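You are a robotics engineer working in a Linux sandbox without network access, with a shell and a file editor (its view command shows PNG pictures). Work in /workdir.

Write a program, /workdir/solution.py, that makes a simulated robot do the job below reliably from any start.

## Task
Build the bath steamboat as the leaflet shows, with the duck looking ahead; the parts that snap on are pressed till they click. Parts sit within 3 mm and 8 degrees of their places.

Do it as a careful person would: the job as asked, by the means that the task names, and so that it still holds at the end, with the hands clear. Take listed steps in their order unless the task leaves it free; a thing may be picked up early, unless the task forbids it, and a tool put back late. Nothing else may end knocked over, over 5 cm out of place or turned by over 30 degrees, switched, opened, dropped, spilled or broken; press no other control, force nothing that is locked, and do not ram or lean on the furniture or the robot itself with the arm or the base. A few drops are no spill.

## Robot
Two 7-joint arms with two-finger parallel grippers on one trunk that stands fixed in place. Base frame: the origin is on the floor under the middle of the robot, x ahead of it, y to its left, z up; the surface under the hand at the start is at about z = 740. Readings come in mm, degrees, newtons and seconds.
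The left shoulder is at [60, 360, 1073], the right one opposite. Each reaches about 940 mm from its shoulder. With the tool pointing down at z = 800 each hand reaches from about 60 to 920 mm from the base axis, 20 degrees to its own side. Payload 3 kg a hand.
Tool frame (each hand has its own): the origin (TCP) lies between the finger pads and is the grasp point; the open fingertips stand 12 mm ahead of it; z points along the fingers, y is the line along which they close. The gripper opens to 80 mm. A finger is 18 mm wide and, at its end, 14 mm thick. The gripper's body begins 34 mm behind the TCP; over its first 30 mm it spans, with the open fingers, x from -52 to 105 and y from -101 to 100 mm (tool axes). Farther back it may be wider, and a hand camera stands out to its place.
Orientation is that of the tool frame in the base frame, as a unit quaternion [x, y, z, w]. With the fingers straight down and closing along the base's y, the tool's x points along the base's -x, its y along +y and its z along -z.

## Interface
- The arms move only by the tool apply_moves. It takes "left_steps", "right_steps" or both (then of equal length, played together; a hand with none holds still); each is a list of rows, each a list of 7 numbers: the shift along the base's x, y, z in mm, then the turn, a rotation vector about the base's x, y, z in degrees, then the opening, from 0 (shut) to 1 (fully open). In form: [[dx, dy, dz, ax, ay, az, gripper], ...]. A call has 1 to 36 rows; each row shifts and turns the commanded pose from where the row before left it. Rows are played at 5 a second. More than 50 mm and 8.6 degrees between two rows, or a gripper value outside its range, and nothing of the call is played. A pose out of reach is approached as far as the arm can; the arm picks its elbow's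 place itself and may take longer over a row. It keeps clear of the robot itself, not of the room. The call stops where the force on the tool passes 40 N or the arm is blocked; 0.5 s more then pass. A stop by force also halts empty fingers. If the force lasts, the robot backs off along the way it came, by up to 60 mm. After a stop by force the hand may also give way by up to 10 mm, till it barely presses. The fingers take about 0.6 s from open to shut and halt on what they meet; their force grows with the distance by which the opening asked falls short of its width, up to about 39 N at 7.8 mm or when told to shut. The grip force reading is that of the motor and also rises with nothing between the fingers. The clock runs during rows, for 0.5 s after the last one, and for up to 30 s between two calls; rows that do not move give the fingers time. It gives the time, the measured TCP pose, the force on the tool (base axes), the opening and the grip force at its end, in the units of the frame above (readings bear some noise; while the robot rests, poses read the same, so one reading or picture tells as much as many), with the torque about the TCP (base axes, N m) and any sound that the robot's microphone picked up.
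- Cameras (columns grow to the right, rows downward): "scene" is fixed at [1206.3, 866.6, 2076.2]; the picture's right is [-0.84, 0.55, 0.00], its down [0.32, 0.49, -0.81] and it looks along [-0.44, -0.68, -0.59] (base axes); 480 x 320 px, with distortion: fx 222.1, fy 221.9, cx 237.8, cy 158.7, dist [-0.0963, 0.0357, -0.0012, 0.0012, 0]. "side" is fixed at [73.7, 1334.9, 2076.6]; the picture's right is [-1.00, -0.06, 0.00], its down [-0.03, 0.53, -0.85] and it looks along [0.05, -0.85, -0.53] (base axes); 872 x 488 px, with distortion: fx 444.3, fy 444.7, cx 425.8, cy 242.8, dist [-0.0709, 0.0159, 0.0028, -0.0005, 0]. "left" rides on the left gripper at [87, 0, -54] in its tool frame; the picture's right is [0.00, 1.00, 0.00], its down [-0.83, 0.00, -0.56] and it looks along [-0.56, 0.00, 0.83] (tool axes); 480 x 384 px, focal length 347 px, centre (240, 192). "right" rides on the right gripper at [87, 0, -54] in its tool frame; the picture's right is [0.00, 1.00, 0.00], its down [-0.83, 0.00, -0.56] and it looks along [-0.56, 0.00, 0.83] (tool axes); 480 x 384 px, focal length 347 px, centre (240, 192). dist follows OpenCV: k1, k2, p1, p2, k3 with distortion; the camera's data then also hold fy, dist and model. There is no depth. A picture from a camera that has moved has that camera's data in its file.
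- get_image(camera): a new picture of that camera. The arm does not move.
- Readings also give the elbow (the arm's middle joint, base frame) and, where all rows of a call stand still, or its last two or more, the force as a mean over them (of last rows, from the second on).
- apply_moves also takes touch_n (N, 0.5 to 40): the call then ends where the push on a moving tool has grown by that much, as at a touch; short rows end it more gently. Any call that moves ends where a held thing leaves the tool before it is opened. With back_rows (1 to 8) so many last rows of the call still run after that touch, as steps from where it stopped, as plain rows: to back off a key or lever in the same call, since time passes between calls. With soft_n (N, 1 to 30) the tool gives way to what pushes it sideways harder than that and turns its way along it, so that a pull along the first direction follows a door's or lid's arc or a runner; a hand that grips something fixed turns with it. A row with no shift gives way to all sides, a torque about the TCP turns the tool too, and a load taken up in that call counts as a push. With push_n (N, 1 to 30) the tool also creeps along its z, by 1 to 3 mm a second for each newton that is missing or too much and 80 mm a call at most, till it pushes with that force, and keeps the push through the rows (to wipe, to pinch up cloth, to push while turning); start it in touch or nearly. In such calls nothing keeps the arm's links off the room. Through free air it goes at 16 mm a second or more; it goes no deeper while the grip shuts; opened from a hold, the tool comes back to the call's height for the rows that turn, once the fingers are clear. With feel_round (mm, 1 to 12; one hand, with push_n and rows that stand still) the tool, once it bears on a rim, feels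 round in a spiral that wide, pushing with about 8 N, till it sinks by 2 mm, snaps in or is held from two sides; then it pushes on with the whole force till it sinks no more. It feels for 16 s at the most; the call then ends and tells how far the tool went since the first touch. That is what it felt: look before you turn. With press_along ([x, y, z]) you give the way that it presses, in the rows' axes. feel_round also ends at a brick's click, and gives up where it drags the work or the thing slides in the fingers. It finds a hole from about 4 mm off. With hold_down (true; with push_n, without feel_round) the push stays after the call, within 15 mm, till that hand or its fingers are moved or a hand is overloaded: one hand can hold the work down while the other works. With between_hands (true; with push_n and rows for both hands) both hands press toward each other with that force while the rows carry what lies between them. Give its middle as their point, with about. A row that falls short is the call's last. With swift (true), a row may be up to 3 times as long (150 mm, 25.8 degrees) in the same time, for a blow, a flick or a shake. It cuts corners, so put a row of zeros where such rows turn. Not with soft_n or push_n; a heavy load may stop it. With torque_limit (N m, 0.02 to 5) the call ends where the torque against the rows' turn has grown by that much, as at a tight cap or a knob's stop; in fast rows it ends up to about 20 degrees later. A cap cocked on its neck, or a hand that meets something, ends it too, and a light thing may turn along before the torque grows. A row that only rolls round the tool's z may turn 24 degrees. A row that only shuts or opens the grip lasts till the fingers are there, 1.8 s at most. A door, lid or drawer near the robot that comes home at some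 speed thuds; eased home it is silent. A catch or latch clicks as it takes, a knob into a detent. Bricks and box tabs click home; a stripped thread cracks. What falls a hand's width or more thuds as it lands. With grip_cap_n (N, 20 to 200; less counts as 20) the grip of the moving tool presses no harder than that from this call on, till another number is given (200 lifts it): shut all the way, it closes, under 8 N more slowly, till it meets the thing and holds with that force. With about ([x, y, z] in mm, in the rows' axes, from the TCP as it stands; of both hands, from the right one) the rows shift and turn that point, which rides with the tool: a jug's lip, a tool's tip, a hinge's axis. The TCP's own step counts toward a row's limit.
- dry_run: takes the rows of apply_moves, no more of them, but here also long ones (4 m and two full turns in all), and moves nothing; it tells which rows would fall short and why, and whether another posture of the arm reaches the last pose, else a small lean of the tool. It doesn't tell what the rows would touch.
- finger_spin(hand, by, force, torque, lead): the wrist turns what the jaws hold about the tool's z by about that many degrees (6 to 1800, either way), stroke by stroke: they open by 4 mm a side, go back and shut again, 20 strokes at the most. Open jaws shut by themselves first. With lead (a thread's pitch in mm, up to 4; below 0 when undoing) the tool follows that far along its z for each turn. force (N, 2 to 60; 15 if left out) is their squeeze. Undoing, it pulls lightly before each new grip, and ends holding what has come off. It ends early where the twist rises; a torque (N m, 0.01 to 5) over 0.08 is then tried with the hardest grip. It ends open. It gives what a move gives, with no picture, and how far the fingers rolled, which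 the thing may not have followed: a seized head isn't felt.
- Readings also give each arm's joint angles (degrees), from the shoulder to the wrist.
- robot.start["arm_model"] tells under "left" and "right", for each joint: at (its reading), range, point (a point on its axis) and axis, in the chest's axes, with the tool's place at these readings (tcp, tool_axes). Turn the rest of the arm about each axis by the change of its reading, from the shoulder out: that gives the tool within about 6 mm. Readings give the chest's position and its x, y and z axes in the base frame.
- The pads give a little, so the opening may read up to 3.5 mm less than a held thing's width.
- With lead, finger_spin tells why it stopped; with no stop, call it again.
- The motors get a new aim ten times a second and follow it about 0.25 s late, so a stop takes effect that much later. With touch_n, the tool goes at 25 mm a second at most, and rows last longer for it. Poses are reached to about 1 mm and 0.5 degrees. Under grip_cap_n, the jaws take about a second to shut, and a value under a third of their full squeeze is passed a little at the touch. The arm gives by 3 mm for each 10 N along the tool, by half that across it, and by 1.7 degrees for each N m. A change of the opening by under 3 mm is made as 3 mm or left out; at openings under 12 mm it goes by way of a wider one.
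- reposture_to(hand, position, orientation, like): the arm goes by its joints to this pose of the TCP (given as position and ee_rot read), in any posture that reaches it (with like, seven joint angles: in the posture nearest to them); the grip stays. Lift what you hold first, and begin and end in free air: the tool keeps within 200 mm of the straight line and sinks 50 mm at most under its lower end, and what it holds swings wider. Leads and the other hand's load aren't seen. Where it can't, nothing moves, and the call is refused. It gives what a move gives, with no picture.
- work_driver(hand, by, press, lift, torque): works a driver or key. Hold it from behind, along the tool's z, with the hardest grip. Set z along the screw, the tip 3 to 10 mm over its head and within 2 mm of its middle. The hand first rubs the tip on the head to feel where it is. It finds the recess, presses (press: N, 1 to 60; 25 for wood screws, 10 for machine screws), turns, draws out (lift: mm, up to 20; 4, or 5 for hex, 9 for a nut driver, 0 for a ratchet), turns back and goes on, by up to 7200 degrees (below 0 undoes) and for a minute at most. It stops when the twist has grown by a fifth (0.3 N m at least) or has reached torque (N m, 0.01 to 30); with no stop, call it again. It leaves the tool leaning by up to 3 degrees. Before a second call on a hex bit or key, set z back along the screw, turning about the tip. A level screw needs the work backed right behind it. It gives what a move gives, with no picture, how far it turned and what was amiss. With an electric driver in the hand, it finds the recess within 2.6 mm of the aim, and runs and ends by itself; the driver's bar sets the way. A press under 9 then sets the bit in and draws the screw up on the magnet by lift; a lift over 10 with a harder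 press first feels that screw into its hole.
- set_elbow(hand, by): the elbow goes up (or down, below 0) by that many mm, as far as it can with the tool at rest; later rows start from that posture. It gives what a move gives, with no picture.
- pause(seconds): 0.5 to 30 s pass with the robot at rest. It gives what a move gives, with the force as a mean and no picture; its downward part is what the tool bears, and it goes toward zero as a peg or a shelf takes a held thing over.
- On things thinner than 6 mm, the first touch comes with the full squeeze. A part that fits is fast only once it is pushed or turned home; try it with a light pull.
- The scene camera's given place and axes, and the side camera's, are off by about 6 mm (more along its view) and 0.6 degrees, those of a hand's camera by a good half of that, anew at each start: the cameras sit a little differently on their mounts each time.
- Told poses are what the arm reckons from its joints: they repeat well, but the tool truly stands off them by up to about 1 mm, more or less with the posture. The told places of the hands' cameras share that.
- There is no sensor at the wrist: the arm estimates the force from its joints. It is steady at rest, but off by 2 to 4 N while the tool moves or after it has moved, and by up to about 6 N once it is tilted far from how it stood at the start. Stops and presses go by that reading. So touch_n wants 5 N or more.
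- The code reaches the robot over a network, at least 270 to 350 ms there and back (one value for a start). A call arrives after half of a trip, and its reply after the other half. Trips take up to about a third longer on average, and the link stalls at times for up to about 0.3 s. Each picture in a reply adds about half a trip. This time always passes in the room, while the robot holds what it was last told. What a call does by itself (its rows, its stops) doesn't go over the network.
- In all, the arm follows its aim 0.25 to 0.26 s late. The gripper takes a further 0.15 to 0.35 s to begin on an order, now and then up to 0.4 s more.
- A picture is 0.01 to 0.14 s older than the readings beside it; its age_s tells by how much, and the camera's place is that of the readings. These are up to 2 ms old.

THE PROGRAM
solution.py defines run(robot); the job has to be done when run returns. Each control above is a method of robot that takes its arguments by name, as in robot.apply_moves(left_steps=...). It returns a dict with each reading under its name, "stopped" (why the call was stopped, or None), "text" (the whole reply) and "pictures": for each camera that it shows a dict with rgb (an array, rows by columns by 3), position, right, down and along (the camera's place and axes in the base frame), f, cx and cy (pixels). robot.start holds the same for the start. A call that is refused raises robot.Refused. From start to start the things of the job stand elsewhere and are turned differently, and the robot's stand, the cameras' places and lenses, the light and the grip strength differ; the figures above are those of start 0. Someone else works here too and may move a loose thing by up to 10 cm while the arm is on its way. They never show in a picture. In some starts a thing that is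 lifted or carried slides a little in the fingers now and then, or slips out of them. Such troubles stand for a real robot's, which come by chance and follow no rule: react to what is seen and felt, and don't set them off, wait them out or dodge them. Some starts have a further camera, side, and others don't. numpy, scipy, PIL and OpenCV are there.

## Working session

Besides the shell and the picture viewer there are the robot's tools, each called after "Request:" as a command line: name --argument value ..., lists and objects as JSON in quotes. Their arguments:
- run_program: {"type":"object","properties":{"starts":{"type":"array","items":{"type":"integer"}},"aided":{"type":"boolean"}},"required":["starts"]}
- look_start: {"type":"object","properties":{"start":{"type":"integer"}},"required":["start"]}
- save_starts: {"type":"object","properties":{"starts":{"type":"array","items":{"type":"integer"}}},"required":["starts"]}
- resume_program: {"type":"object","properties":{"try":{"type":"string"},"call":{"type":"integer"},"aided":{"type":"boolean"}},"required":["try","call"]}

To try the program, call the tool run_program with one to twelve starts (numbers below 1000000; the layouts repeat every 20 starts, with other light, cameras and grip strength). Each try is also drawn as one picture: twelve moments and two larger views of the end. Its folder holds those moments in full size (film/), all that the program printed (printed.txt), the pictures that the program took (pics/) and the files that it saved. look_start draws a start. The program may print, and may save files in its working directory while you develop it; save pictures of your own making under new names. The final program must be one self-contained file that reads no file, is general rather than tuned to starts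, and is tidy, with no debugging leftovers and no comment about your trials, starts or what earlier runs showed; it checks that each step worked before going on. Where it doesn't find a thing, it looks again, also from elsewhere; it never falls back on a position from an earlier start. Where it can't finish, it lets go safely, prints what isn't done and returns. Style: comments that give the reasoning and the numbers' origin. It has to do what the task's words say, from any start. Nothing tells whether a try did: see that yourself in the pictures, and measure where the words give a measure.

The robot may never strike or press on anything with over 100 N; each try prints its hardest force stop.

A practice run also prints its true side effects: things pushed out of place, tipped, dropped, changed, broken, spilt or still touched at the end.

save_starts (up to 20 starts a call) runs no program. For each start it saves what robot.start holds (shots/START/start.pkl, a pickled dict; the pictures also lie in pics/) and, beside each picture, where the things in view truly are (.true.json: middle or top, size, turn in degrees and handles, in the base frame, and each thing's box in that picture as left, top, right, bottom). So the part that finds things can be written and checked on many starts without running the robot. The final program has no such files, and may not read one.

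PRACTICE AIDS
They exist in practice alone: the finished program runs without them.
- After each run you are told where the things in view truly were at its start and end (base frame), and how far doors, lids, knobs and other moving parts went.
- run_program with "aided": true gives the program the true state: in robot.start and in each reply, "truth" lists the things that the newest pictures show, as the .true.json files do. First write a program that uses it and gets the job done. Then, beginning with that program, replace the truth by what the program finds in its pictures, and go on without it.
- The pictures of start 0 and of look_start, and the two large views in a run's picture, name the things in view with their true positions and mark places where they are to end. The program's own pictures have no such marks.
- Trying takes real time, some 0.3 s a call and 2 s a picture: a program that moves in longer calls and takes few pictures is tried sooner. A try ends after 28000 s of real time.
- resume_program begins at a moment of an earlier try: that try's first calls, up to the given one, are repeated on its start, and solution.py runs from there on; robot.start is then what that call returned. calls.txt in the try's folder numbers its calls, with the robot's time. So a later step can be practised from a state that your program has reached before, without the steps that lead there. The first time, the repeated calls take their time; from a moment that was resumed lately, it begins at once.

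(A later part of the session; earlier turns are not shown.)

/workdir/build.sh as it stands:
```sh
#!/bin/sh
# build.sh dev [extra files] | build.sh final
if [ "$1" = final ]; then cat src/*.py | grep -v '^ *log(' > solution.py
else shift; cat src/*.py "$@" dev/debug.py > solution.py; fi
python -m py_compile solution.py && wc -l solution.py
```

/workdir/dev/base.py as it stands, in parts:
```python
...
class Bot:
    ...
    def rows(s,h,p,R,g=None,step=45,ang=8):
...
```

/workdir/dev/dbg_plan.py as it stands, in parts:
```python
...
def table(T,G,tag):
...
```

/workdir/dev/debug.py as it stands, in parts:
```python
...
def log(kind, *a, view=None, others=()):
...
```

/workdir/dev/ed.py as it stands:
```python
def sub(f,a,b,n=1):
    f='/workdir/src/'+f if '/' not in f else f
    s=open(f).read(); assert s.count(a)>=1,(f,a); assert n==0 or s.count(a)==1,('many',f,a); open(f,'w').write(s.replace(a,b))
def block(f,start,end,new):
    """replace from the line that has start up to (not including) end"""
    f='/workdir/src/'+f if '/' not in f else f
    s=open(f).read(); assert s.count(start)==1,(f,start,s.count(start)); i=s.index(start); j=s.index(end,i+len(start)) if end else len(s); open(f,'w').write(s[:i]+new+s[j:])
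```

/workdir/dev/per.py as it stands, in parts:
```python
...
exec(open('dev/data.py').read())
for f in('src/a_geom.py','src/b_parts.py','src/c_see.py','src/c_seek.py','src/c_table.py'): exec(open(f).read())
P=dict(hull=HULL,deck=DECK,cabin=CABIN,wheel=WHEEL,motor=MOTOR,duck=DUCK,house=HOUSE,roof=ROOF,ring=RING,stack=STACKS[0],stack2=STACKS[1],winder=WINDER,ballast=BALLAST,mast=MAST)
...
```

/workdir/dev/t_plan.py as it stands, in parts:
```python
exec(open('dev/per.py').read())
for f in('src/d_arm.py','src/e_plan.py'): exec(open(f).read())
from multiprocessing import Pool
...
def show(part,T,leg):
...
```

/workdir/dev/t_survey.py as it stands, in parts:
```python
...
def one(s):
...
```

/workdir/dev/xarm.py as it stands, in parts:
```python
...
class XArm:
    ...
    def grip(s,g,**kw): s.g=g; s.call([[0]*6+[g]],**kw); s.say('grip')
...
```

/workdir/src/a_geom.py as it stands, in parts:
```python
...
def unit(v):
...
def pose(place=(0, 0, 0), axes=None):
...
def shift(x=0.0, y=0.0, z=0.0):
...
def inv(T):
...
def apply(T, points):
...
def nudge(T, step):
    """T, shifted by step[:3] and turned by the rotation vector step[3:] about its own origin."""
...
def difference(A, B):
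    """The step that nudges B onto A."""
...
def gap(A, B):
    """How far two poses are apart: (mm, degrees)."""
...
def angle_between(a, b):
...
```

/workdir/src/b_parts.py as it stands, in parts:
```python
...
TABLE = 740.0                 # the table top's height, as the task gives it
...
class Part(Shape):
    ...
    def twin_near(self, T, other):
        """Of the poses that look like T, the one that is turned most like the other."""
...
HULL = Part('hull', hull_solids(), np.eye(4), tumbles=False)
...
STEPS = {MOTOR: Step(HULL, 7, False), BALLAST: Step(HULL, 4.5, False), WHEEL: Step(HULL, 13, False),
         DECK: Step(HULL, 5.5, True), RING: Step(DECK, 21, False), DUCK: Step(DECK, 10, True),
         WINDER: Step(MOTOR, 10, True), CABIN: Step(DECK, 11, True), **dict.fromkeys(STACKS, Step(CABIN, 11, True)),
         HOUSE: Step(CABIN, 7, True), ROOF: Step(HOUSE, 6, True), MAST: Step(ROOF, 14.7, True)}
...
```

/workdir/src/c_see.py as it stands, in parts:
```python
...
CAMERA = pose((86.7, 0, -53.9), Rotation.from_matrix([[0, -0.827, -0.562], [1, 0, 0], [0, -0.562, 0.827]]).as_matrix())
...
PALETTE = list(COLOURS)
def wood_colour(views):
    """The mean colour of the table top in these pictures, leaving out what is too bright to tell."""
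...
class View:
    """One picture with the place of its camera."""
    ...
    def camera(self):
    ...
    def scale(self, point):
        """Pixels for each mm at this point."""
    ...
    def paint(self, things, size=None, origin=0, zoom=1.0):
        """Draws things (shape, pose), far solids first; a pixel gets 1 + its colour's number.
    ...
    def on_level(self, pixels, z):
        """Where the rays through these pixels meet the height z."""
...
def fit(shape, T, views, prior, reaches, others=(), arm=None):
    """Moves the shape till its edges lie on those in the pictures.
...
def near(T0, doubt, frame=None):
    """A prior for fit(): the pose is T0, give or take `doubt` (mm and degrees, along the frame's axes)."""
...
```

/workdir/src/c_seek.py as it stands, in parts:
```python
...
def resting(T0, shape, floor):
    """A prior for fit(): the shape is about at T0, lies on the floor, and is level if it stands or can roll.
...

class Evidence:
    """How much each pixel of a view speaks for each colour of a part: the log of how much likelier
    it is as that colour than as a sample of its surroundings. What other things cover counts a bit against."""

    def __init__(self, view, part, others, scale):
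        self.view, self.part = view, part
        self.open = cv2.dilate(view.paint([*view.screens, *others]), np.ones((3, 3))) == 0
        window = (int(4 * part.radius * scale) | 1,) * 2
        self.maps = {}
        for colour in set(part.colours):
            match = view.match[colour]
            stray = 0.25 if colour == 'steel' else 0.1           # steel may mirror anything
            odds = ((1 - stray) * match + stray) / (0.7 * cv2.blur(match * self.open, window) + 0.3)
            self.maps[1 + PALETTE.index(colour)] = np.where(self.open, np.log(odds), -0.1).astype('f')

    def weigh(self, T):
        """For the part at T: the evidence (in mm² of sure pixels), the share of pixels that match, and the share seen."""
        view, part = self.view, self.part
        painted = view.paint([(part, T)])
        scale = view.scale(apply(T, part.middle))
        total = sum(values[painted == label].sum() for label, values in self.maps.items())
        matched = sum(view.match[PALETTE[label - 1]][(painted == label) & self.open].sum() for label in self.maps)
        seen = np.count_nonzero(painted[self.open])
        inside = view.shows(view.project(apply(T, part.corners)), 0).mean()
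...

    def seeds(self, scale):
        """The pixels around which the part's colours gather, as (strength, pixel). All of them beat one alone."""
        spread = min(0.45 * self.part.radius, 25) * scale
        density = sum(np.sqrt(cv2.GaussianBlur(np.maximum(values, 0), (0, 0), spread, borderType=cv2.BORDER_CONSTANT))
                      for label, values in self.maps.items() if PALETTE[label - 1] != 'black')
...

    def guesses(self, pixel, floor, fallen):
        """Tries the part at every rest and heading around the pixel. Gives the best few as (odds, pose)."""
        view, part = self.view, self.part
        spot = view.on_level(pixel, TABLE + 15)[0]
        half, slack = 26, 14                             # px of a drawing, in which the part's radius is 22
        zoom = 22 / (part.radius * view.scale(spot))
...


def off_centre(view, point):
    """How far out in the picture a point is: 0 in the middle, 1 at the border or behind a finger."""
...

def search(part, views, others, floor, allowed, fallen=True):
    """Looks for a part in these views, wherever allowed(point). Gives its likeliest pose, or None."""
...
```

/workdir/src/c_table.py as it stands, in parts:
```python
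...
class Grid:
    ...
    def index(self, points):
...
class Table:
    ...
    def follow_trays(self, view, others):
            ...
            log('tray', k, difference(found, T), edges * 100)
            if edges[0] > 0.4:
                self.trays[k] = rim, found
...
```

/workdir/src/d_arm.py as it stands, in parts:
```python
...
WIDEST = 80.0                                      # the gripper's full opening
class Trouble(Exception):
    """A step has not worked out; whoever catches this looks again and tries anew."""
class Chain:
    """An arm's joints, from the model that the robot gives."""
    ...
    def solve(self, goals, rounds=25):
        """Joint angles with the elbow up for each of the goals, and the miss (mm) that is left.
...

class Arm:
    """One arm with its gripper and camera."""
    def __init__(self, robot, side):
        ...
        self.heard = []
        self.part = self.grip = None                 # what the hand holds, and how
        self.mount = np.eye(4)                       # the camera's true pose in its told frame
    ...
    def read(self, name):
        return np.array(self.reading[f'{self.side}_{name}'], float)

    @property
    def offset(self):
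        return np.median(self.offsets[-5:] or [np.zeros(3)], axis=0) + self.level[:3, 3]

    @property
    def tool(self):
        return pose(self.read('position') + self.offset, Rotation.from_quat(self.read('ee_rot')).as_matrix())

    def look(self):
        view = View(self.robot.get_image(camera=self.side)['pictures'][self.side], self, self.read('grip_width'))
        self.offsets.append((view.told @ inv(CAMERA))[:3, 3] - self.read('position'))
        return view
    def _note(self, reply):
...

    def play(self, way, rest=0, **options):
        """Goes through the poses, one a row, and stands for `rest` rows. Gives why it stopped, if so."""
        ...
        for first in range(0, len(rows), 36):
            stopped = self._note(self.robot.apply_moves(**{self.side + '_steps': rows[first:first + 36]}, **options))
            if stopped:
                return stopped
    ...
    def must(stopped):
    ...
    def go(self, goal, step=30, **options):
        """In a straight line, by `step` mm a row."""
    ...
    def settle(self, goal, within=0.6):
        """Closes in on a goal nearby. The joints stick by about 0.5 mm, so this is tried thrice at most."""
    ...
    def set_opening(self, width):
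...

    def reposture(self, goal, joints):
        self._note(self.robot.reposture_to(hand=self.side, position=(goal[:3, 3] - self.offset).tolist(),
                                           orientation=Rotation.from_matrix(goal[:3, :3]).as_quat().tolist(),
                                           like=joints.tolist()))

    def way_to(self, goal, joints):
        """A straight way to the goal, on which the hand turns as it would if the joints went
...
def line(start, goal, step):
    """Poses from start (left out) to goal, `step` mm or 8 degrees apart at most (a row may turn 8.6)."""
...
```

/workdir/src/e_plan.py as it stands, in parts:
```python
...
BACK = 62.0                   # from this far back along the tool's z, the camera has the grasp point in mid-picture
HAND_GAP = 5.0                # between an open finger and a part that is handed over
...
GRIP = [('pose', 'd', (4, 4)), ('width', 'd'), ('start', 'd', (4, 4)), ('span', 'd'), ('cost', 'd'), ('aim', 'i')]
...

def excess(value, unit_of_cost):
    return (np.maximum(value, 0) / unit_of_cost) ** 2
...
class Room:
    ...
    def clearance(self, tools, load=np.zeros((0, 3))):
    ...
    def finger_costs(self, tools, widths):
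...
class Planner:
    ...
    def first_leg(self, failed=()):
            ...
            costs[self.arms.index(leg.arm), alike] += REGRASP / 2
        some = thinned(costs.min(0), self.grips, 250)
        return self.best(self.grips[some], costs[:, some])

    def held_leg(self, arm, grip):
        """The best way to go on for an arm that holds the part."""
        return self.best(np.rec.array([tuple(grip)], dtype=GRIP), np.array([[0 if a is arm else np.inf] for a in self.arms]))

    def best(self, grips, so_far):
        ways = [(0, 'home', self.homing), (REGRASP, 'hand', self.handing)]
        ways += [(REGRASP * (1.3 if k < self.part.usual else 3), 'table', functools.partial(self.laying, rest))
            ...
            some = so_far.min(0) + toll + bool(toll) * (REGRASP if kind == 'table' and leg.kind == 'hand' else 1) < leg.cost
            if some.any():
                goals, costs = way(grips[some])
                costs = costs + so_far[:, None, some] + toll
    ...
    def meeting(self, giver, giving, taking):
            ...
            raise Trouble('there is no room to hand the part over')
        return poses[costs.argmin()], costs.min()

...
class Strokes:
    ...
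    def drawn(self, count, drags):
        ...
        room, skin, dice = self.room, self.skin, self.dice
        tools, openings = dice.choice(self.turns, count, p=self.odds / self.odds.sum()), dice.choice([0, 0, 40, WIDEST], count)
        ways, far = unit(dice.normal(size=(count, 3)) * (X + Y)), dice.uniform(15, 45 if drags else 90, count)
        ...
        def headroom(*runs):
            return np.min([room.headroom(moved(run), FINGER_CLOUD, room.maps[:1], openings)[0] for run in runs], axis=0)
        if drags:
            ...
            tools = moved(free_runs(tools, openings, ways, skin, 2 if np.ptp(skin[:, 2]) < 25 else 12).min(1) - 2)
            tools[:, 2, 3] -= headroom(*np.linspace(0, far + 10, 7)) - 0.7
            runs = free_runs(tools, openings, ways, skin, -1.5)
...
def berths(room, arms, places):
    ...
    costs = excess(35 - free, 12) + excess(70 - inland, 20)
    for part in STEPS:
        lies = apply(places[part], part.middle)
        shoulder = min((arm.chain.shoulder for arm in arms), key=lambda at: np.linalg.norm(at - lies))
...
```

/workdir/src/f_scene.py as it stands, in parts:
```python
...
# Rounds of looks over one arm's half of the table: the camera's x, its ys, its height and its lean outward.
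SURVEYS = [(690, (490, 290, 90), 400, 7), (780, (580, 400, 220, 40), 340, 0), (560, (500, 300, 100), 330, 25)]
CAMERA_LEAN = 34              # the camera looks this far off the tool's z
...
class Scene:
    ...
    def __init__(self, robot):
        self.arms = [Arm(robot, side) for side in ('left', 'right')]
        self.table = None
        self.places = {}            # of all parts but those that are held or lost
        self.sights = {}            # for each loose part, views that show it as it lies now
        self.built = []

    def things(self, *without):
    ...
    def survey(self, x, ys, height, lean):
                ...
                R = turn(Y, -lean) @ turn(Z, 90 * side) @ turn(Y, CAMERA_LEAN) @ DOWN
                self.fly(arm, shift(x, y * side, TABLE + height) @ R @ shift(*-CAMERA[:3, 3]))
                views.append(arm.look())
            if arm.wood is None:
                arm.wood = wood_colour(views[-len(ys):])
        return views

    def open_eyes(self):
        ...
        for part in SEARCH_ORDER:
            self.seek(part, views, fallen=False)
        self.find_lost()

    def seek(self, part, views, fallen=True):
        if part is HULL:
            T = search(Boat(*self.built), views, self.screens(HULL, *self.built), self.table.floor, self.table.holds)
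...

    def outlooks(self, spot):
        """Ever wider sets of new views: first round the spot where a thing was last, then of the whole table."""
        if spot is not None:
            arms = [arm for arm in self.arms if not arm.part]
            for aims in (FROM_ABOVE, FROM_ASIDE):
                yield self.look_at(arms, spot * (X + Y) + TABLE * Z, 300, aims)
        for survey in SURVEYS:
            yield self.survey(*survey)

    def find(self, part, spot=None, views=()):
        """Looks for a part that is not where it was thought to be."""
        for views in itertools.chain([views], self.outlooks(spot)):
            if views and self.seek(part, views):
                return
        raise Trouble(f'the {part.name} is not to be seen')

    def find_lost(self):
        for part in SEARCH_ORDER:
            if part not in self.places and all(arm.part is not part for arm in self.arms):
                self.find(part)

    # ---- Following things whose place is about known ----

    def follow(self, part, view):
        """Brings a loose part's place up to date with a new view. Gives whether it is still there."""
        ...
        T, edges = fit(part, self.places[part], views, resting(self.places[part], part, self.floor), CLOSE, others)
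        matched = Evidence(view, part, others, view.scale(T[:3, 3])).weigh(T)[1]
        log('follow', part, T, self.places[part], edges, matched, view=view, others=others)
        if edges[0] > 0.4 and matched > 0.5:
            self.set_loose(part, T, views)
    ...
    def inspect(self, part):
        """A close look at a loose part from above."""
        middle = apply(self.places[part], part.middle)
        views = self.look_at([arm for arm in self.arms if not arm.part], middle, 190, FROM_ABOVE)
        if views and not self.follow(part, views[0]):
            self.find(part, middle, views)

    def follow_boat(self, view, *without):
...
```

```bash
cd /workdir; mkdir -p bak/v3; cp src/* bak/v3/; cat dev/t_survey.py dev/per.py; cat > tmp/e.py <<'E'
import sys; sys.path.insert(0,'dev')
from ed import *
block('c_seek.py','class Evidence:','    def weigh(self, T):','''class Evidence:
    """How much each pixel of a view speaks for each colour of a part: the log of how much likelier
    it is as that colour than as a sample of its surroundings. What other things cover counts a bit against.

    A fallen part may lie on top of other things, so these then cover only where their own colours show."""

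    def __init__(self, view, part, others, fallen=True):
        self.view, self.part = view, part
        self.scale = view.scale(view.on_level(view.centre, TABLE)[0])
        painted = view.paint(others)
        if fallen:
            painted = sum(cv2.dilate(np.uint8(painted == 1 + k), np.ones((5, 5))) * (view.match[colour] > 0.4)
                          for k, colour in enumerate(PALETTE))
        self.open = cv2.dilate(painted + view.paint(view.screens), np.ones((3, 3))) == 0
        window = (int(4 * part.radius * self.scale) | 1,) * 2
        self.maps = {}
        for colour in set(part.colours):
            match = view.match[colour]
            stray = 0.25 if colour == 'steel' else 0.1           # steel may mirror anything
            odds = ((1 - stray) * match + stray) / (0.7 * cv2.blur(match * self.open, window) + 0.3)
            self.maps[1 + PALETTE.index(colour)] = np.where(self.open, np.log(odds), -0.1).astype('f')

''')
sub('c_seek.py','def seeds(self, scale):','def seeds(self):')
sub('c_seek.py','25) * scale\n','25) * self.scale\n')
sub('c_seek.py','        spot = view.on_level(pixel, TABLE + 15)[0]\n        half','        spot = landing(view, pixel, floor)\n        half')
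block('c_seek.py','def search(',None,'''def landing(view, pixel, floor):
    """Where a part would be that shows at this pixel: about 15 mm above the first floor that its ray meets."""
    heights = TABLE + np.arange(135, 14, -4)
    points = view.on_level(np.tile(pixel, (len(heights), 1)), heights)
    return points[np.argmax(heights <= floor(points) + 15)]


def search(part, views, others, floor, allowed, fallen=True):
    """Looks for a part in these views, wherever allowed(point). Gives its likeliest pose, or None.

    Every view that shows a place well has its say, since glare may rob the part of its colour in one."""
    seeds, evidence = [], {view: Evidence(view, part, others, fallen) for view in views}
    for view in views:
        for density, pixel in evidence[view].seeds():
            spot = landing(view, pixel, floor)
            if allowed(spot) and off_centre(view, spot) < max(0.92, min(off_centre(v, spot) for v in views) + 0.1):
                seeds.append((density * (2 - off_centre(view, spot)), pixel, view))
    best, found = 0, None
    for _, pixel, view in sorted(seeds, key=lambda seed: -seed[0])[:16]:
        for odds, T in evidence[view].guesses(pixel, floor, fallen):
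            showing = [view] + [v for v in views if v is not view and off_centre(v, apply(T, part.middle)) < 0.85]
            T, edges = fit(part, T, showing, resting(T, part, floor), (3 + part.radius / 12, 4, 2.5, 1.5), others)
            amount, matched, seen = evidence[view].weigh(T)
            quality = odds * amount * edges.mean() ** 2
            if quality > best and edges[0] > 0.48 and matched > 0.5 and seen > 0.4 and allowed(apply(T, part.middle)):
                best, found = quality, T
    return found
''')
sub('f_scene.py','Evidence(view, part, others, view.scale(T[:3, 3]))','Evidence(view, part, others)')
E
python tmp/e.py
```

```text
exec(open('dev/per.py').read())
from multiprocessing import Pool
cv2.setNumThreads(1)
def judge(n,T,s,tol=4,atol=12):
    p=P[n]; d,y,ty,tl,ttl=err(n,T,s); dy=(y-ty+180)%360-180; f=len(p.twins) if not p.round and n!='ballast' else 2
    bad=np.linalg.norm(d)>tol or (abs(tl-ttl)>atol and n!='ballast') or (not p.round and abs((dy+180/f)%(360/f)-180/f)>atol)
    return bad,f'{s} {n:7s} d{d.round(1)} y{dy:4.0f} t{tl:3.0f}/{ttl} roll{np.degrees(np.arcsin(T[2,0])):4.0f}'
def one(s):
    arms,V=load(s); SV=[v for v in V if v.tag=='survey']; out=[];res={};t0=time.time();ims=[]
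    H=search(HULL,SV,[],lambda p:np.full(len(p),TABLE),lambda p:True)
    tb=Table(SV,H); others=[*tb.trays]
    for n,p in P.items():
        T=H if n=='hull' else search(p,SV,others,tb.floor,tb.holds,False)
        if T is None: out.append(f'{s} {n} none'); continue
        bad,o=judge(n,T,s)
        if bad: out.append(o)
        others.append((p,T)); res[n]=T
    for n,tag in (('winder','wing winder'),('ballast','ballast bar'),('duck','duck captain'),('mast','flag mast')):
        vs=[v for v in V if v.tag==tag]; p=P[n]; oth=[o for o in others if o[0] is not p]; c=apply(res[n],p.middle)
        T=res[n]; old=[v for v in SV if off_centre(v,c)<.85]
        T,e=fit(p,T,vs[:1]+old,resting(T,p,tb.floor),(6,4,2.5,1.5,1),oth); b2,o2=judge(n,T,s,2.8,4)
        m=Evidence(vs[0],p,oth,2).weigh(T)[1]
        if b2 or e[0]<.55 or m<.6: out.append(f'close {o2} {e} {m:.2f}')
        res[n]=T
        if n in('duck','mast'): ims.append(overlay(vs[0],p,T,oth))
    return s,out,res,time.time()-t0,ims
if __name__=='__main__':
    A={};I=[]
    with Pool(2) as pool:
        for s,out,res,t,ims in pool.imap(one,eval(sys.argv[1])):
            A[s]=res; I+=ims
            for o in out: print(o)
    print('time',t); pickle.dump(A,open('tmp/found.pkl','wb')); save('tmp/v.png',montage(I,8,1,[i//2 for i in range(len(I))]))
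import types
exec(open('dev/data.py').read())
for f in('src/a_geom.py','src/b_parts.py','src/c_see.py','src/c_seek.py','src/c_table.py'): exec(open(f).read())
P=dict(hull=HULL,deck=DECK,cabin=CABIN,wheel=WHEEL,motor=MOTOR,duck=DUCK,house=HOUSE,roof=ROOF,ring=RING,stack=STACKS[0],stack2=STACKS[1],winder=WINDER,ballast=BALLAST,mast=MAST)
allT=pickle.load(open('tmp/truth.pkl','rb')); MO=pickle.load(open('tmp/mounts.pkl','rb'))
def load(s):
    arms={h:types.SimpleNamespace(mount=MO[s,h],side=h,level=np.eye(4)) for h in('left','right')}
    V=[]
    for x in shots(s):
        v=View(x,arms[x['cam']],80); v.tag=x['tag']; V.append(v)
    for a in arms.values(): a.wood=wood_colour([v for v in V if v.arm is a and v.tag=='survey'])
    return arms,V
def err(n,T,s):
    p=P[n]; c=apply(T,p.middle); best=None
    for k,t in allT[s]:
        if k==n.rstrip('2'):
            d=c-t['centre']
            if best is None or np.linalg.norm(d)<np.linalg.norm(best[0]): best=(d,t)
    d,t=best
    yaw=heading(T[:3,0]); tilt=angle_between(T[:3,2],Z)
    return d,yaw,t['yaw'],tilt,t['tilt']
def overlay(v,shape,T,screens=(),out=240,pad=10):
    e=Edges(v,shape,T,3,[*v.screens,*screens])
    c=v.project(apply(T,shape.corners)); lo,hi=np.maximum(c.min(0),0),np.minimum(c.max(0),v.size); m=(lo+hi)/2; r=max((hi-lo).max()/2,5)+pad
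    k=out/(2*r); A=np.array([[k,0,-(m[0]-r)*k],[0,k,-(m[1]-r)*k]])
    im=(255*(cv2.warpAffine(v.rgb,A,(out,out),flags=cv2.INTER_CUBIC)/255.)**.8).astype(np.uint8)
    _,w=e.misses(T,.8)
    for p,q in zip(e.pixel,w): cv2.circle(im,tuple(np.int32((p-(m-r))*k*8)),7,(0,255,0) if q>.3 else (255,0,255),-1,cv2.LINE_AA,3)
    return im
```

```bash
cd /workdir; sed -i 's/Evidence(vs\[0\],p,oth,2)/Evidence(vs[0],p,oth)/' dev/t_survey.py; cat > tmp/e.py <<'E'
import sys; sys.path.insert(0,'dev')
from ed import *
# ---- arms share one link
block('d_arm.py','class Arm:','        self.part = self.grip = None','''class Link:
    """The robot, with its latest readings and the sounds that it has heard."""

    def __init__(self, robot):
        self.robot, self.reading, self.heard = robot, robot.start, []

    def call(self, control, **arguments):
        try:
            reply = getattr(self.robot, control)(**arguments)
        except self.robot.Refused as refusal:
            raise Trouble(f'refused: {refusal}') from None
        self.reading = {**self.reading, **reply}
        self.heard += str(reply.get('heard') or '').replace(',', ' ').split()
        return reply


class Arm:
    """One arm with its gripper and camera."""

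    def __init__(self, link, side):
        self.link, self.side = link, side
        chest = pose(link.reading['chest position'], np.transpose(link.reading['chest axes']))
        self.chain = Chain(link.reading['arm_model'][side], chest)
        self.opening = WIDEST
''')
sub('d_arm.py',"np.array(self.reading[","np.array(self.link.reading[")
block('d_arm.py','    def look(self):','    def play(','''    @property
    def has_lost_part(self):
        """The thinnest hold is 3 mm, and reads 2.7."""
        return bool(self.part) and self.read('grip_width') < 1.5

    def look(self):
        view = View(self.link.call('get_image', camera=self.side)['pictures'][self.side], self, self.read('grip_width'))
        self.offsets.append((view.told @ inv(CAMERA))[:3, 3] - self.read('position'))
        return view

''')
sub('d_arm.py','''            stopped = self._note(self.robot.apply_moves(**{self.side + '_steps': rows[first:first + 36]}, **options))
''','''            stopped = self.link.call('apply_moves', **{self.side + '_steps': rows[first:first + 36]}, **options)['stopped']
            if self.has_lost_part:
                raise Trouble(f'the {self.part.name} has slipped out of the fingers')
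''')
block('d_arm.py','    def reposture(','    def way_to(','''    def reposture(self, goal, joints):
        self.link.call('reposture_to', hand=self.side, position=(goal[:3, 3] - self.offset).tolist(),
                       orientation=Rotation.from_matrix(goal[:3, :3]).as_quat().tolist(), like=joints.tolist())

''')
# ---- strokes
sub('e_plan.py','dice.choice([0, 0, 40, WIDEST], count)','dice.choice([4, 4, 40, WIDEST], count)')
sub('e_plan.py','FINGER_CLOUD, room.maps[:1], openings)[0] for run','FINGER_CLOUD, room.maps[1:2], openings)[0] for run')
sub('e_plan.py','np.linspace(0, far + 10, 7)','np.linspace(0, far + 25, 9)')
sub('e_plan.py','''        some = thinned(costs.min(0), self.grips, 250)
''','''        self.taking = costs.min()
        some = thinned(costs.min(0), self.grips, 250)
''')
sub('e_plan.py','''    def held_leg(self, arm, grip):
        """The best way to go on for an arm that holds the part."""
        return self.best(np.rec.array([tuple(grip)], dtype=GRIP), np.array([[0 if a is arm else np.inf] for a in self.arms]))

    def best(self, grips, so_far):
''','''    def held_leg(self, arm, kinds=('home', 'hand', 'table')):
        """The best way to go on for an arm that holds the part."""
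        return self.best(as_grips(arm.grip), np.array([[0 if a is arm else np.inf] for a in self.arms]), kinds)

    def best(self, grips, so_far, kinds=('home', 'hand', 'table')):
''')
sub('e_plan.py','            if some.any():\n','            if kind in kinds and some.any():\n')
sub('e_plan.py','def excess(','''def as_grips(grip):
    """A list that holds a copy of one grip."""
    return np.rec.array([tuple(grip)], dtype=GRIP)


def excess(''')
sub('c_table.py','if edges[0] > 0.4:','if edges[0] > 0.3:')
# ---- scene
sub('f_scene.py',"""        self.arms = [Arm(robot, side) for side in ('left', 'right')]
""","""        self.link = Link(robot)
        self.arms = [Arm(self.link, side) for side in ('left', 'right')]
""")
sub('f_scene.py',"""        self.built = []
""","""        self.lost = {}              # for each lost part, where it was last
        self.built = []
""")
sub('f_scene.py',"""                self.fly(arm, shift(x, y * side, TABLE + height) @ R @ shift(*-CAMERA[:3, 3]))
                views.append(arm.look())
            if arm.wood is None:
                arm.wood = wood_colour(views[-len(ys):])
""","""                tool = shift(x, y * side, TABLE + height) @ R @ shift(*-CAMERA[:3, 3])
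                if arm.chain.solve(tool[None])[1][0] < 1:
                    self.fly(arm, tool)
                    views.append(arm.look())
            if arm.wood is None:
                arm.wood = wood_colour([view for view in views if view.arm is arm])
""")
sub('f_scene.py',"(580, 400, 220, 40), 340, 0)","(580, 410, 240, 70), 330, 12)")
sub('f_scene.py',"(780, (580","(720, (580")
block('f_scene.py','    def outlooks(','    # ---- Following','''    def outlooks(self, spot):
        """Ever wider sets of new views: first round the spot where a thing was last, then of the whole table."""
        if spot is not None:
            for aims, distance in ((FROM_ABOVE, 280), (FROM_ASIDE, 330)):
                yield self.look_at(self.arms, spot * (X + Y) + TABLE * Z, distance, aims)
        for survey in SURVEYS:
            yield self.survey(*survey)

    def lose(self, part, spot=None):
        self.lost[part] = apply(self.places[part], part.middle) if spot is None else spot
        if part is not HULL:
            self.places.pop(part, None)

    def find(self, part, views=()):
        """Looks for a part that is not where it was thought to be."""
        if part in self.places:
            self.lose(part)
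        for views in itertools.chain([views], self.outlooks(self.lost.get(part))):
            if views and self.seek(part, views):
                log('found', part, self.places[part][:3, 3], self.places[part][2, :3], len(views))
                return
        raise Trouble(f'the {part.name} is not to be seen')

''')
sub('f_scene.py',"""            self.seek(part, views, fallen=False)
        self.find_lost()
""","""            self.seek(part, views, fallen=False)
        for part in SEARCH_ORDER:
            if part not in self.places:
                self.find(part, views)
""")
sub('f_scene.py',"        if edges[0] > 0.4 and matched > 0.5:","        if edges[0] + matched / 3 > 0.62:              # glare may take the colour, or shade the edges")
sub('f_scene.py',"""        middle = apply(self.places[part], part.middle)
        views = self.look_at([arm for arm in self.arms if not arm.part], middle, 190, FROM_ABOVE)
        if views and not self.follow(part, views[0]):
            self.find(part, middle, views)
""","""        for view in self.look_at(self.arms, apply(self.places[part], part.middle), 190, FROM_ABOVE):
            self.track(part, view)

    def track(self, part, view):
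        """Follows a loose part or the boat, and looks for it if it is gone. Gives whether it was still there."""
        there = self.follow_boat(view) if part is HULL else self.follow(part, view)
        if not there:
            self.find(part, [view])
        return there
""")
E
python tmp/e.py; cat > src/g_job.py <<'E'


# ======================================================================================
# The job
# ======================================================================================

TOUCH = 8.0                   # N that count as a touch; the reading is off by up to 4 N in motion
GIVE = 0.7                    # mm by which the aim has to run ahead of the tool for each N of push
SNAP = 1.2                    # a part that snaps on rests this far above its seat till it is pressed
PRESSES = (26, 36)            # N; push fits take up to about 25, and the robot stops by itself at 40
CRAMPED = 8.0                 # a part that costs more than this to take is first stroked to a better place


class Job(Scene):

    def __init__(self, robot):
        super().__init__(robot)
        self.failed = collections.defaultdict(list)          # for each part, the grips that have gone wrong

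    # ---- Taking and leaving ----

    def approach(self, arm, goal, within=2.5):
        """The last stretch to a grip, in a straight line and ready to stop at a touch."""
        before = goal @ shift(z=-14)
        arm.must(arm.go(before, step=12, touch_n=TOUCH + 4))
        arm.settle(before)
        stopped = arm.go(goal, step=3, touch_n=TOUCH, rest=1)
        log('approach', difference(arm.tool, goal), stopped)
        if gap(arm.tool, goal)[0] > within:
            raise Trouble('the fingers meet something on their way to the part')

    def close(self, arm, part, grip, T):
        """Shuts the fingers on a part that is at T."""
        arm.set_opening(0)
        width = arm.read('grip_width')
        log('close', width, grip.width)
        if not max(grip.width - 4.5, 1.5) < width < grip.width + 3:
            raise Trouble(f'the fingers have closed to {width:.0f} mm, not on the {part.name}')
        # Closing brings the part to the middle and squares it, but does not move it along the pads.
        off = (inv(T @ grip.start) @ arm.tool)[:3, 3] * (X + Z)
        arm.part, arm.grip = part, as_grips(grip)[0]
        arm.grip.pose = grip.pose @ shift(*off)
        self.places.pop(part, None)

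    def let_go(self, arm, opening, back=BACK):
        arm.part = None
        arm.set_opening(opening)
        slowly = arm.tool @ shift(z=-12)
        arm.must(arm.play([*line(arm.tool, slowly, 4), *line(slowly, arm.tool @ shift(z=-back), 15)], rest=1))

    def make_room(self, part):
        """Strokes a part out of a tight or far place. Gives whether there was a way to."""
        self.inspect(part)
        strokes = Strokes(self.room(part), self.arms, part, self.places[part])
        arm, stroke = strokes.arm, strokes.best()
        log('stroke', part, stroke and np.r_[stroke[:2], stroke[2][:3, 3], stroke[3][:3, 3] - stroke[2][:3, 3], angle_between(stroke[2][:3, 2], -Z), stroke.drags])
        if stroke is None:
            return False
        _, arm.opening, start, end, drags = stroke
        way = (end - start)[:3, 3]
        self.fly(arm, start @ shift(z=-BACK))
        self.approach(arm, start, within=10)
        pressed = shift(z=-5 * GIVE * drags) @ arm.tool
        self.lose(part, apply(self.places[part], part.middle) + way / 2)
        arm.play([pressed, *line(pressed, shift(*way) @ pressed, 4)], touch_n=2 * TOUCH)
        clear = shift(*6 * Z - 3 * unit(way)) @ arm.tool
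        arm.must(arm.play([clear, *line(clear, clear @ shift(z=-BACK), 15)]))
        self.find(part)
        return True

    def plan_pick(self, part, goals):
        for strokes_left in range(4, -1, -1):
            planner = Planner(self.room(part), self.arms, part, self.places[part], *goals())
            leg = planner.first_leg(self.failed[part])
            log('plan', part, leg, self.places[part])
            if leg.arm and planner.taking < CRAMPED or part is HULL or not (strokes_left and self.make_room(part)):
                break
        if leg.arm is None:
            raise Trouble(f'no way is seen to take the {part.name}')
        return leg

    def pick(self, part, goals):
        """Takes a part from where it lies. Gives the arm that holds it."""
        def cost_now():
            coming = as_grips(leg.grip)
            coming.pose, coming.width = coming.start, coming.span
            return self.room(part).costs([arm], self.places[part][None], coming).min()

        # The plan is made anew till a look from just above the grip bears it out.
        for _ in range(6):
            leg = self.plan_pick(part, goals)
            arm = leg.arm
            planned, hover = cost_now(), self.places[part] @ leg.grip.start @ shift(z=-BACK)
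            arm.opening = min(leg.grip.span + 30, WIDEST)
            self.fly(arm, hover)
            if self.track(part, arm.look()):
                goal = self.places[part] @ leg.grip.start
                if cost_now() < planned + 1.5 and max(gap(goal @ shift(z=-BACK), hover)) < 15:
                    break
        else:
            raise Trouble(f'the {part.name} does not stay where it is seen')
        self.failed[part].append(leg)
        arm.set_opening(self.room(part).finger_costs(goal[None], np.array([leg.grip.span]))[1][0])
        arm.must(arm.go(goal @ shift(z=-BACK)))
        self.approach(arm, goal)
        self.close(arm, part, leg.grip, self.places[part])
        self.failed[part].pop()
        # The part still lies as it did, so one view tells where it has been pushed to.
        pushed = 0.7 + gap(leg.grip.start, leg.grip.pose)[1] / 10
        arm.grip.pose = self.in_hand(arm, arm.look(), [pushed, pushed, 0.2, 0.4, 0.4, 2 * pushed], np.eye(4))[1]
        slowly = shift(z=15) @ arm.tool
        arm.must(arm.play([*line(arm.tool, slowly, 4), *line(slowly, shift(z=40) @ arm.tool, 12)], rest=1))
        self.follow_held(arm, arm.look())
        return arm

    def hand_over(self, giver, planner, grip):
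        """Passes the held part to the other hand, which takes it with this grip. Gives that hand's arm."""
        part, taker = giver.part, self.other(giver)
        self.fly(giver, planner.meeting(giver, giver.grip.pose, grip.pose) @ giver.grip.pose)
        first = giver.look()
        self.follow_held(giver, first)
        T = giver.tool @ inv(giver.grip.pose)
        taker.opening = min(grip.width + 2 * HAND_GAP + 20, WIDEST)
        self.fly(taker, T @ grip.pose @ shift(z=-BACK - 100))
        for back in (BACK, 28):
            taker.must(taker.go(T @ grip.pose @ shift(z=-back), step=20, rest=1))
            view = taker.look()
            T, edges = fit(part, T, [view, first], near(T, [3, 3, 3, 4, 4, 4]), CLOSE, first.screens)
            log('hand', part, T, giver.tool @ inv(giver.grip.pose), edges, 0, view=view, others=first.screens)
            if back == BACK:
                taker.set_opening(grip.width + 2 * HAND_GAP)
        self.approach(taker, T @ grip.pose)
        self.close(taker, part, grip, T)
        self.let_go(giver, giver.grip.width + 2 * HAND_GAP, BACK + 100)
        self.park(giver)
        taker.grip.pose = self.in_hand(taker, taker.look(), [0.5, 0.5, 0.5, 2, 1, 2], taker.tool)[1]
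        return taker

    def put_down(self, arm, T):
        """Lays the held part down at T, by touch."""
        part = arm.part
        self.fly(arm, shift(z=45) @ T @ arm.grip.pose)
        self.follow_held(arm, arm.look())
        goal = T @ arm.grip.pose
        if not arm.go(shift(z=10) @ goal, step=10, touch_n=TOUCH + 4):
            arm.settle(shift(z=10) @ goal)
            arm.go(shift(z=-1.5) @ goal, step=2, touch_n=6, rest=1)
        T = arm.tool @ inv(arm.grip.pose)
        log('put', part, difference(arm.tool, goal))
        opening = self.room().finger_costs(arm.tool[None], np.array([arm.grip.width]))[1][0]
        self.set_boat(T) if part is HULL else self.set_loose(part, T, [])
        self.let_go(arm, opening)
        self.track(part, arm.look())

    # ---- Putting a part on ----

    def seat_seen(self, part, view):
        """Where a part belongs, going by the boat and more closely by the part that it goes onto."""
        if not self.follow_boat(view):
            self.seek(HULL, [view])
            raise Trouble('the boat is not where it was')
        host = STEPS[part].host
        T = self.places[host]
        if host is not HULL:
            T, edges = fit(host, T, [view], near(T, [0.7, 0.7, 0.2, 0.2, 0.2, 1.5]), CLOSE[2:], self.screens(host))
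            log('host', host, T, self.places[host], edges, 0, view=view, others=self.screens(host))
        return T @ inv(host.seat) @ part.seat

    def put_on(self, arm, seat):
        """Brings the held part to its seat and, if it is one that snaps, presses it home."""
        part, step = arm.part, STEPS[arm.part]
        self.fly(arm, shift(z=step.depth + 35) @ seat @ arm.grip.pose)
        for height in (12, 3):
            view = arm.look()
            self.follow_held(arm, view)
            seat = part.twin_near(self.seat_seen(part, view), seat)
            goal = seat @ arm.grip.pose
            if np.isinf(self.room().finger_costs(shift(z=1) @ goal[None], np.array([arm.grip.width]))[0][0]):
                raise Trouble(f'the {part.name} has slid too far in the fingers')
            arm.must(arm.go(shift(z=step.depth + height) @ goal, step=8, touch_n=TOUCH + 4))
            arm.settle(shift(z=step.depth + height) @ goal, within=0.5)
        del self.link.heard[:]
        self.feel_in(arm, goal, step)
        for force in PRESSES * step.snaps:
            if 'snap' not in self.link.heard:
                self.press(arm, arm.tool[2, 3] - goal[2, 3], force)
                log('press', part, force, difference(arm.tool, goal), arm.read('wrist_force'), self.link.heard)
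        opening = self.room().finger_costs(goal[None], np.array([arm.grip.width]))[1][0]
        self.set_loose(part, seat, [])
        self.let_go(arm, opening)
        self.check_seated(arm, part, seat)

    def feel_in(self, arm, goal, step):
        """Lowers the part till it touches. If it has come down on a rim, it is tried a little aside."""
        deep_enough = max(step.depth - 3, (step.depth + SNAP * step.snaps) / 2 + 0.8)
        across = unit(goal[:3, 1] * (X + Y))
        for x, y in [(0, 0), (1.5, 0), (-1.5, 0), (0, 1.5), (0, -1.5), (3, 0), (-3, 0)]:
            tried = shift(*x * np.cross(across, Z) + y * across) @ goal
            arm.settle(shift(z=step.depth + 2.5) @ tried, within=0.5)
            arm.go(shift(z=-1 if step.snaps else 0) @ tried, step=2, touch_n=TOUCH if step.snaps else 6, rest=1)
            left = arm.tool[2, 3] - goal[2, 3]
            log('peck', arm.part, (x, y), difference(arm.tool, tried), arm.read('wrist_force'), self.link.heard)
            if left < deep_enough or 'snap' in self.link.heard:
                return
            arm.go(shift(z=step.depth + 2.5 - left) @ arm.tool)
        raise Trouble(f'the {arm.part.name} does not go in')

    def press(self, arm, left, force):
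        """Presses straight down with this force; the tool has `left` mm to go."""
        aim = shift(z=-left - force * GIVE - 4) @ arm.tool
        if not arm.go(aim, step=2, touch_n=force):
            arm.play([nudge(arm.tool, difference(arm.tool, aim))])        # the aim goes back to where the tool is

    def check_seated(self, arm, part, seat):
        """Counts a part as built if it has clicked where it has to, and is seen in its seat."""
        def errors():
            T, edges = fit(part, seat, views, near(seat, [2, 2, 2, 3, 3, 8]), CLOSE, self.screens(part))
            log('seated', part, T, seat, edges, 0, view=views[0], others=self.screens(part))
            off = apply(T, part.middle) - apply(seat, part.middle)
            if len(views) == 1:                      # one view tells little along its line of sight
                sight = unit(T[:3, 3] - views[0].camera[:3, 3])
                off -= sight * np.clip(off @ sight, -3, 3)
            return T, edges.max() > 0.45, np.linalg.norm(off), gap(part.twin_near(T, seat), seat)[1]

        views, clicked = [arm.look()], 'snap' in self.link.heard
        self.follow_boat(views[0], part)
        seat = part.twin_near(self.places[HULL] @ part.seat, seat)
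        T, seen, distance, angle = errors()
        if not clicked and not (seen and distance < 2 and angle < 6):
            views += self.look_at([arm], apply(seat, part.middle), 190, FROM_ASIDE)
            T, seen, distance, angle = errors()
        if not clicked and not (seen and distance < 3 and angle < 8 and not STEPS[part].snaps):
            self.set_loose(part, T, views) if seen else self.lose(part)
            raise Trouble(f'the {part.name} does not sit right')
        self.built.append(part)
        self.set_boat(self.places[HULL])

    # ---- The whole ----

    def bring(self, part, goals):
        """Takes a part to one of the goals, with as many changes of grip as that needs."""
        for _ in range(6):
            if part not in self.places:
                self.find(part)
            arm = self.pick(part, goals)
            for _ in range(3):
                planner = Planner(self.room(), self.arms, part, arm.tool @ inv(arm.grip.pose), *goals())
                leg = planner.held_leg(arm)
                log('plan', part, leg, arm.tool @ inv(arm.grip.pose))
                if leg.kind != 'hand':
                    break
                arm = self.hand_over(arm, planner, leg.goal)
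            if leg.kind == 'home':
                return self.put_down(arm, shift(z=1) @ leg.goal) if part is HULL else self.put_on(arm, leg.goal)
            if leg.kind != 'table':
                raise Trouble(f'the {part.name} is held awkwardly')
            self.put_down(arm, leg.goal)
        raise Trouble(f'no good grip on the {part.name} is found')

    def free_hands(self):
        """Draws the hands out of whatever they are at, and lays down what they hold."""
        self.link.call('pause', seconds=1)
        for arm in self.arms:
            if arm.has_lost_part:
                self.lose(arm.part, arm.tool[:3, 3])
                arm.part = None
        for arm in self.arms:
            other = self.other(arm)
            beside_other = gap(arm.tool, other.tool)[0] < 150
            if (other.part or not arm.part) and (beside_other or self.room().clearance(arm.tool[None])[0] < 0):
                width = arm.read('grip_width')
                self.let_go(arm, width + 2 * HAND_GAP * (arm.opening < width - 2), BACK + 100 * beside_other)
        for arm in self.arms:
            if arm.part:
                arm.must(arm.go(shift(z=30) @ arm.tool, step=6, rest=1))
                T = arm.tool @ inv(arm.grip.pose)
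                self.put_down(arm, Planner(self.room(), self.arms, arm.part, T, [T]).aside(arm))

    def insist(self, step, *arguments, tries=8):
        """Tries a step till it works. After a mishap the hands are freed and the boat is looked at anew."""
        for attempt in range(tries):
            try:
                if attempt and self.table:
                    self.free_hands()
                    self.check_boat()
                return step(*arguments)
            except Trouble as trouble:
                print(f'Mishap: {trouble}.')
                log('TROUBLE', str(trouble))
        raise Trouble(f'{tries} tries have failed')

    def check_boat(self):
        if HULL not in self.places:
            self.places[HULL] = shift(*self.lost[HULL][:2], TABLE)
            self.find(HULL)
        for view in self.look_at(self.arms, apply(self.places[HULL], HULL.middle), 280, FROM_ABOVE):
            self.track(HULL, view)

    def berth(self):
        """Moves the hull to where it is easier to work on, if that is worth the risk."""
        room = self.room(HULL)
        spots, costs, stay = berths(room, self.arms, self.places)
        if Planner(room, self.arms, HULL, self.places[HULL], spots, costs).first_leg(self.failed[HULL]).cost < stay:
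            self.bring(HULL, lambda: (spots, costs))

    def add(self, part):
        if part not in self.built:
            self.bring(part, lambda: (self.places[HULL] @ part.seat @ part.twins,))

    def build(self):
        self.insist(self.open_eyes, tries=3)
        log('state', self)
        self.insist(self.berth)
        for part in STEPS:
            log('state', self)
            self.insist(self.add, part)

    def withdraw(self):
        self.free_hands()
        for arm in self.arms:
            self.park(arm)


def run(robot):
    job = Job(robot)
    try:
        job.build()
    except Trouble as trouble:
        print(f'Giving up: {trouble}. Not put on:', ', '.join(part.name for part in STEPS if part not in job.built))
    job.insist(job.withdraw, tries=3)
E
cat > tmp/e.py <<'E'
import sys; sys.path.insert(0,'dev')
from ed import *
sub('e_plan.py','''    def held_leg(self, arm, kinds=('home', 'hand', 'table')):
        """The best way to go on for an arm that holds the part."""
        return self.best(as_grips(arm.grip), np.array([[0 if a is arm else np.inf] for a in self.arms]), kinds)

    def best(self, grips, so_far, kinds=('home', 'hand', 'table')):
''','''    def held_leg(self, arm):
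        """The best way to go on for an arm that holds the part."""
        return self.best(as_grips(arm.grip), np.array([[0 if a is arm else np.inf] for a in self.arms]))

    def aside(self, arm):
        """A pose in which the arm can be rid of its part: lying properly if it can, else as it hangs now."""
        spots = self.room.spots(arm.chain.shoulder)
        for rests, drops in ((self.rests, [0]), ([pose(axes=self.start[:3, :3]), *self.rests], [0, 4, 10, 20])):
            for drop in drops:
                places = np.array([laid(self.part, rest, spot + drop * Z, yaw)
                                   for rest in rests for spot in spots for yaw in range(0, 360, 30)]).reshape(-1, 4, 4)
                costs = self.room.costs([arm], places, as_grips(arm.grip)).ravel()
                if np.isfinite(costs).any():
                    return places[costs.argmin()]
        raise Trouble(f'there is no room to lay the {self.part.name} down')

    def best(self, grips, so_far):
''')
sub('e_plan.py','            if kind in kinds and some.any():\n','            if some.any():\n')
sub('e_plan.py','return poses[costs.argmin()], costs.min()','return poses[costs.argmin()]')
sub('e_plan.py','    for part in STEPS:\n        lies','    for part in filter(places.__contains__, STEPS):\n        lies')
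E
python tmp/e.py; ./build.sh dev; (time python dev/t_survey.py "range(20)") 2>&1 | tail -30
```

```text
2172 solution.py
close 2 duck    d[ 1.3 -1.1 -1.1] y   0 t108/107 roll  10 [0.71 0.73 0.71] 0.53
close 4 duck    d[ 0.1  1.7 -2.5] y  -1 t108/107 roll  13 [0.66 0.72] 0.95
close 4 mast    d[-1.6  3.2  2. ] y  -3 t 73/75 roll  20 [0.59 0.64] 0.73
close 6 ballast d[-0.3  0.8  1.4] y   1 t  1/0 roll   0 [0.52 0.62 0.65] 0.65
close 14 ballast d[1.4 0.1 0.7] y-179 t  1/0 roll   0 [0.53 0.64] 0.69
close 15 ballast d[-1.   0.4  1.7] y   0 t  1/0 roll   0 [0.6  0.68] 0.52
close 16 ballast d[-0.9 -0.6  1.9] y   0 t  1/0 roll  -0 [0.5  0.65] 0.58
time 16.450671195983887

real	2m49.031s
user	5m15.096s
sys	0m1.608s  File "/workdir/tmp/e.py", line 136
    ""","""        for view in self.look_at(self.arms, apply(self.places[part], part.middle), 190, FROM_ABOVE):
        ^^^^^^^^^^^^^^^^^^^^^^^^^^^^^^^^^^^^^^^^^^^^^^^^^^^^^^^^^^^^^^^^^^^^^^^^^^^^^^^^^^^^^^^^^^^^^^^^^^^^^^^
SyntaxError: invalid syntax. Perhaps you forgot a comma?
Traceback (most recent call last):
  File "/workdir/tmp/e.py", line 3, in <module>
    sub('e_plan.py','''    def held_leg(self, arm, kinds=('home', 'hand', 'table')):
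    ~~~^^^^^^^^^^^^^^^^^^^^^^^^^^^^^^^^^^^^^^^^^^^^^^^^^^^^^^^^^^^^^^^^^^^^^^^^^^^^^
  File "/workdir/dev/ed.py", line 3, in sub
    s=open(f).read(); assert s.count(a)>=1,(f,a); assert n==0 or s.count(a)==1,('many',f,a); open(f,'w').write(s.replace(a,b))
                             ^^^^^^^^^^^^^
AssertionError: ('/workdir/src/e_plan.py', '    def held_leg(self, arm, kinds=(\'home\', \'hand\', \'table\')):\n        """The best way to go on for an arm that holds the part."""\n        return self.best(as_grips(arm.grip), np.array([[0 if a is arm else np.inf] for a in self.arms]), kinds)\n\n    def best(self, grips, so_far, kinds=(\'home\', \'hand\', \'table\')):\n')
```

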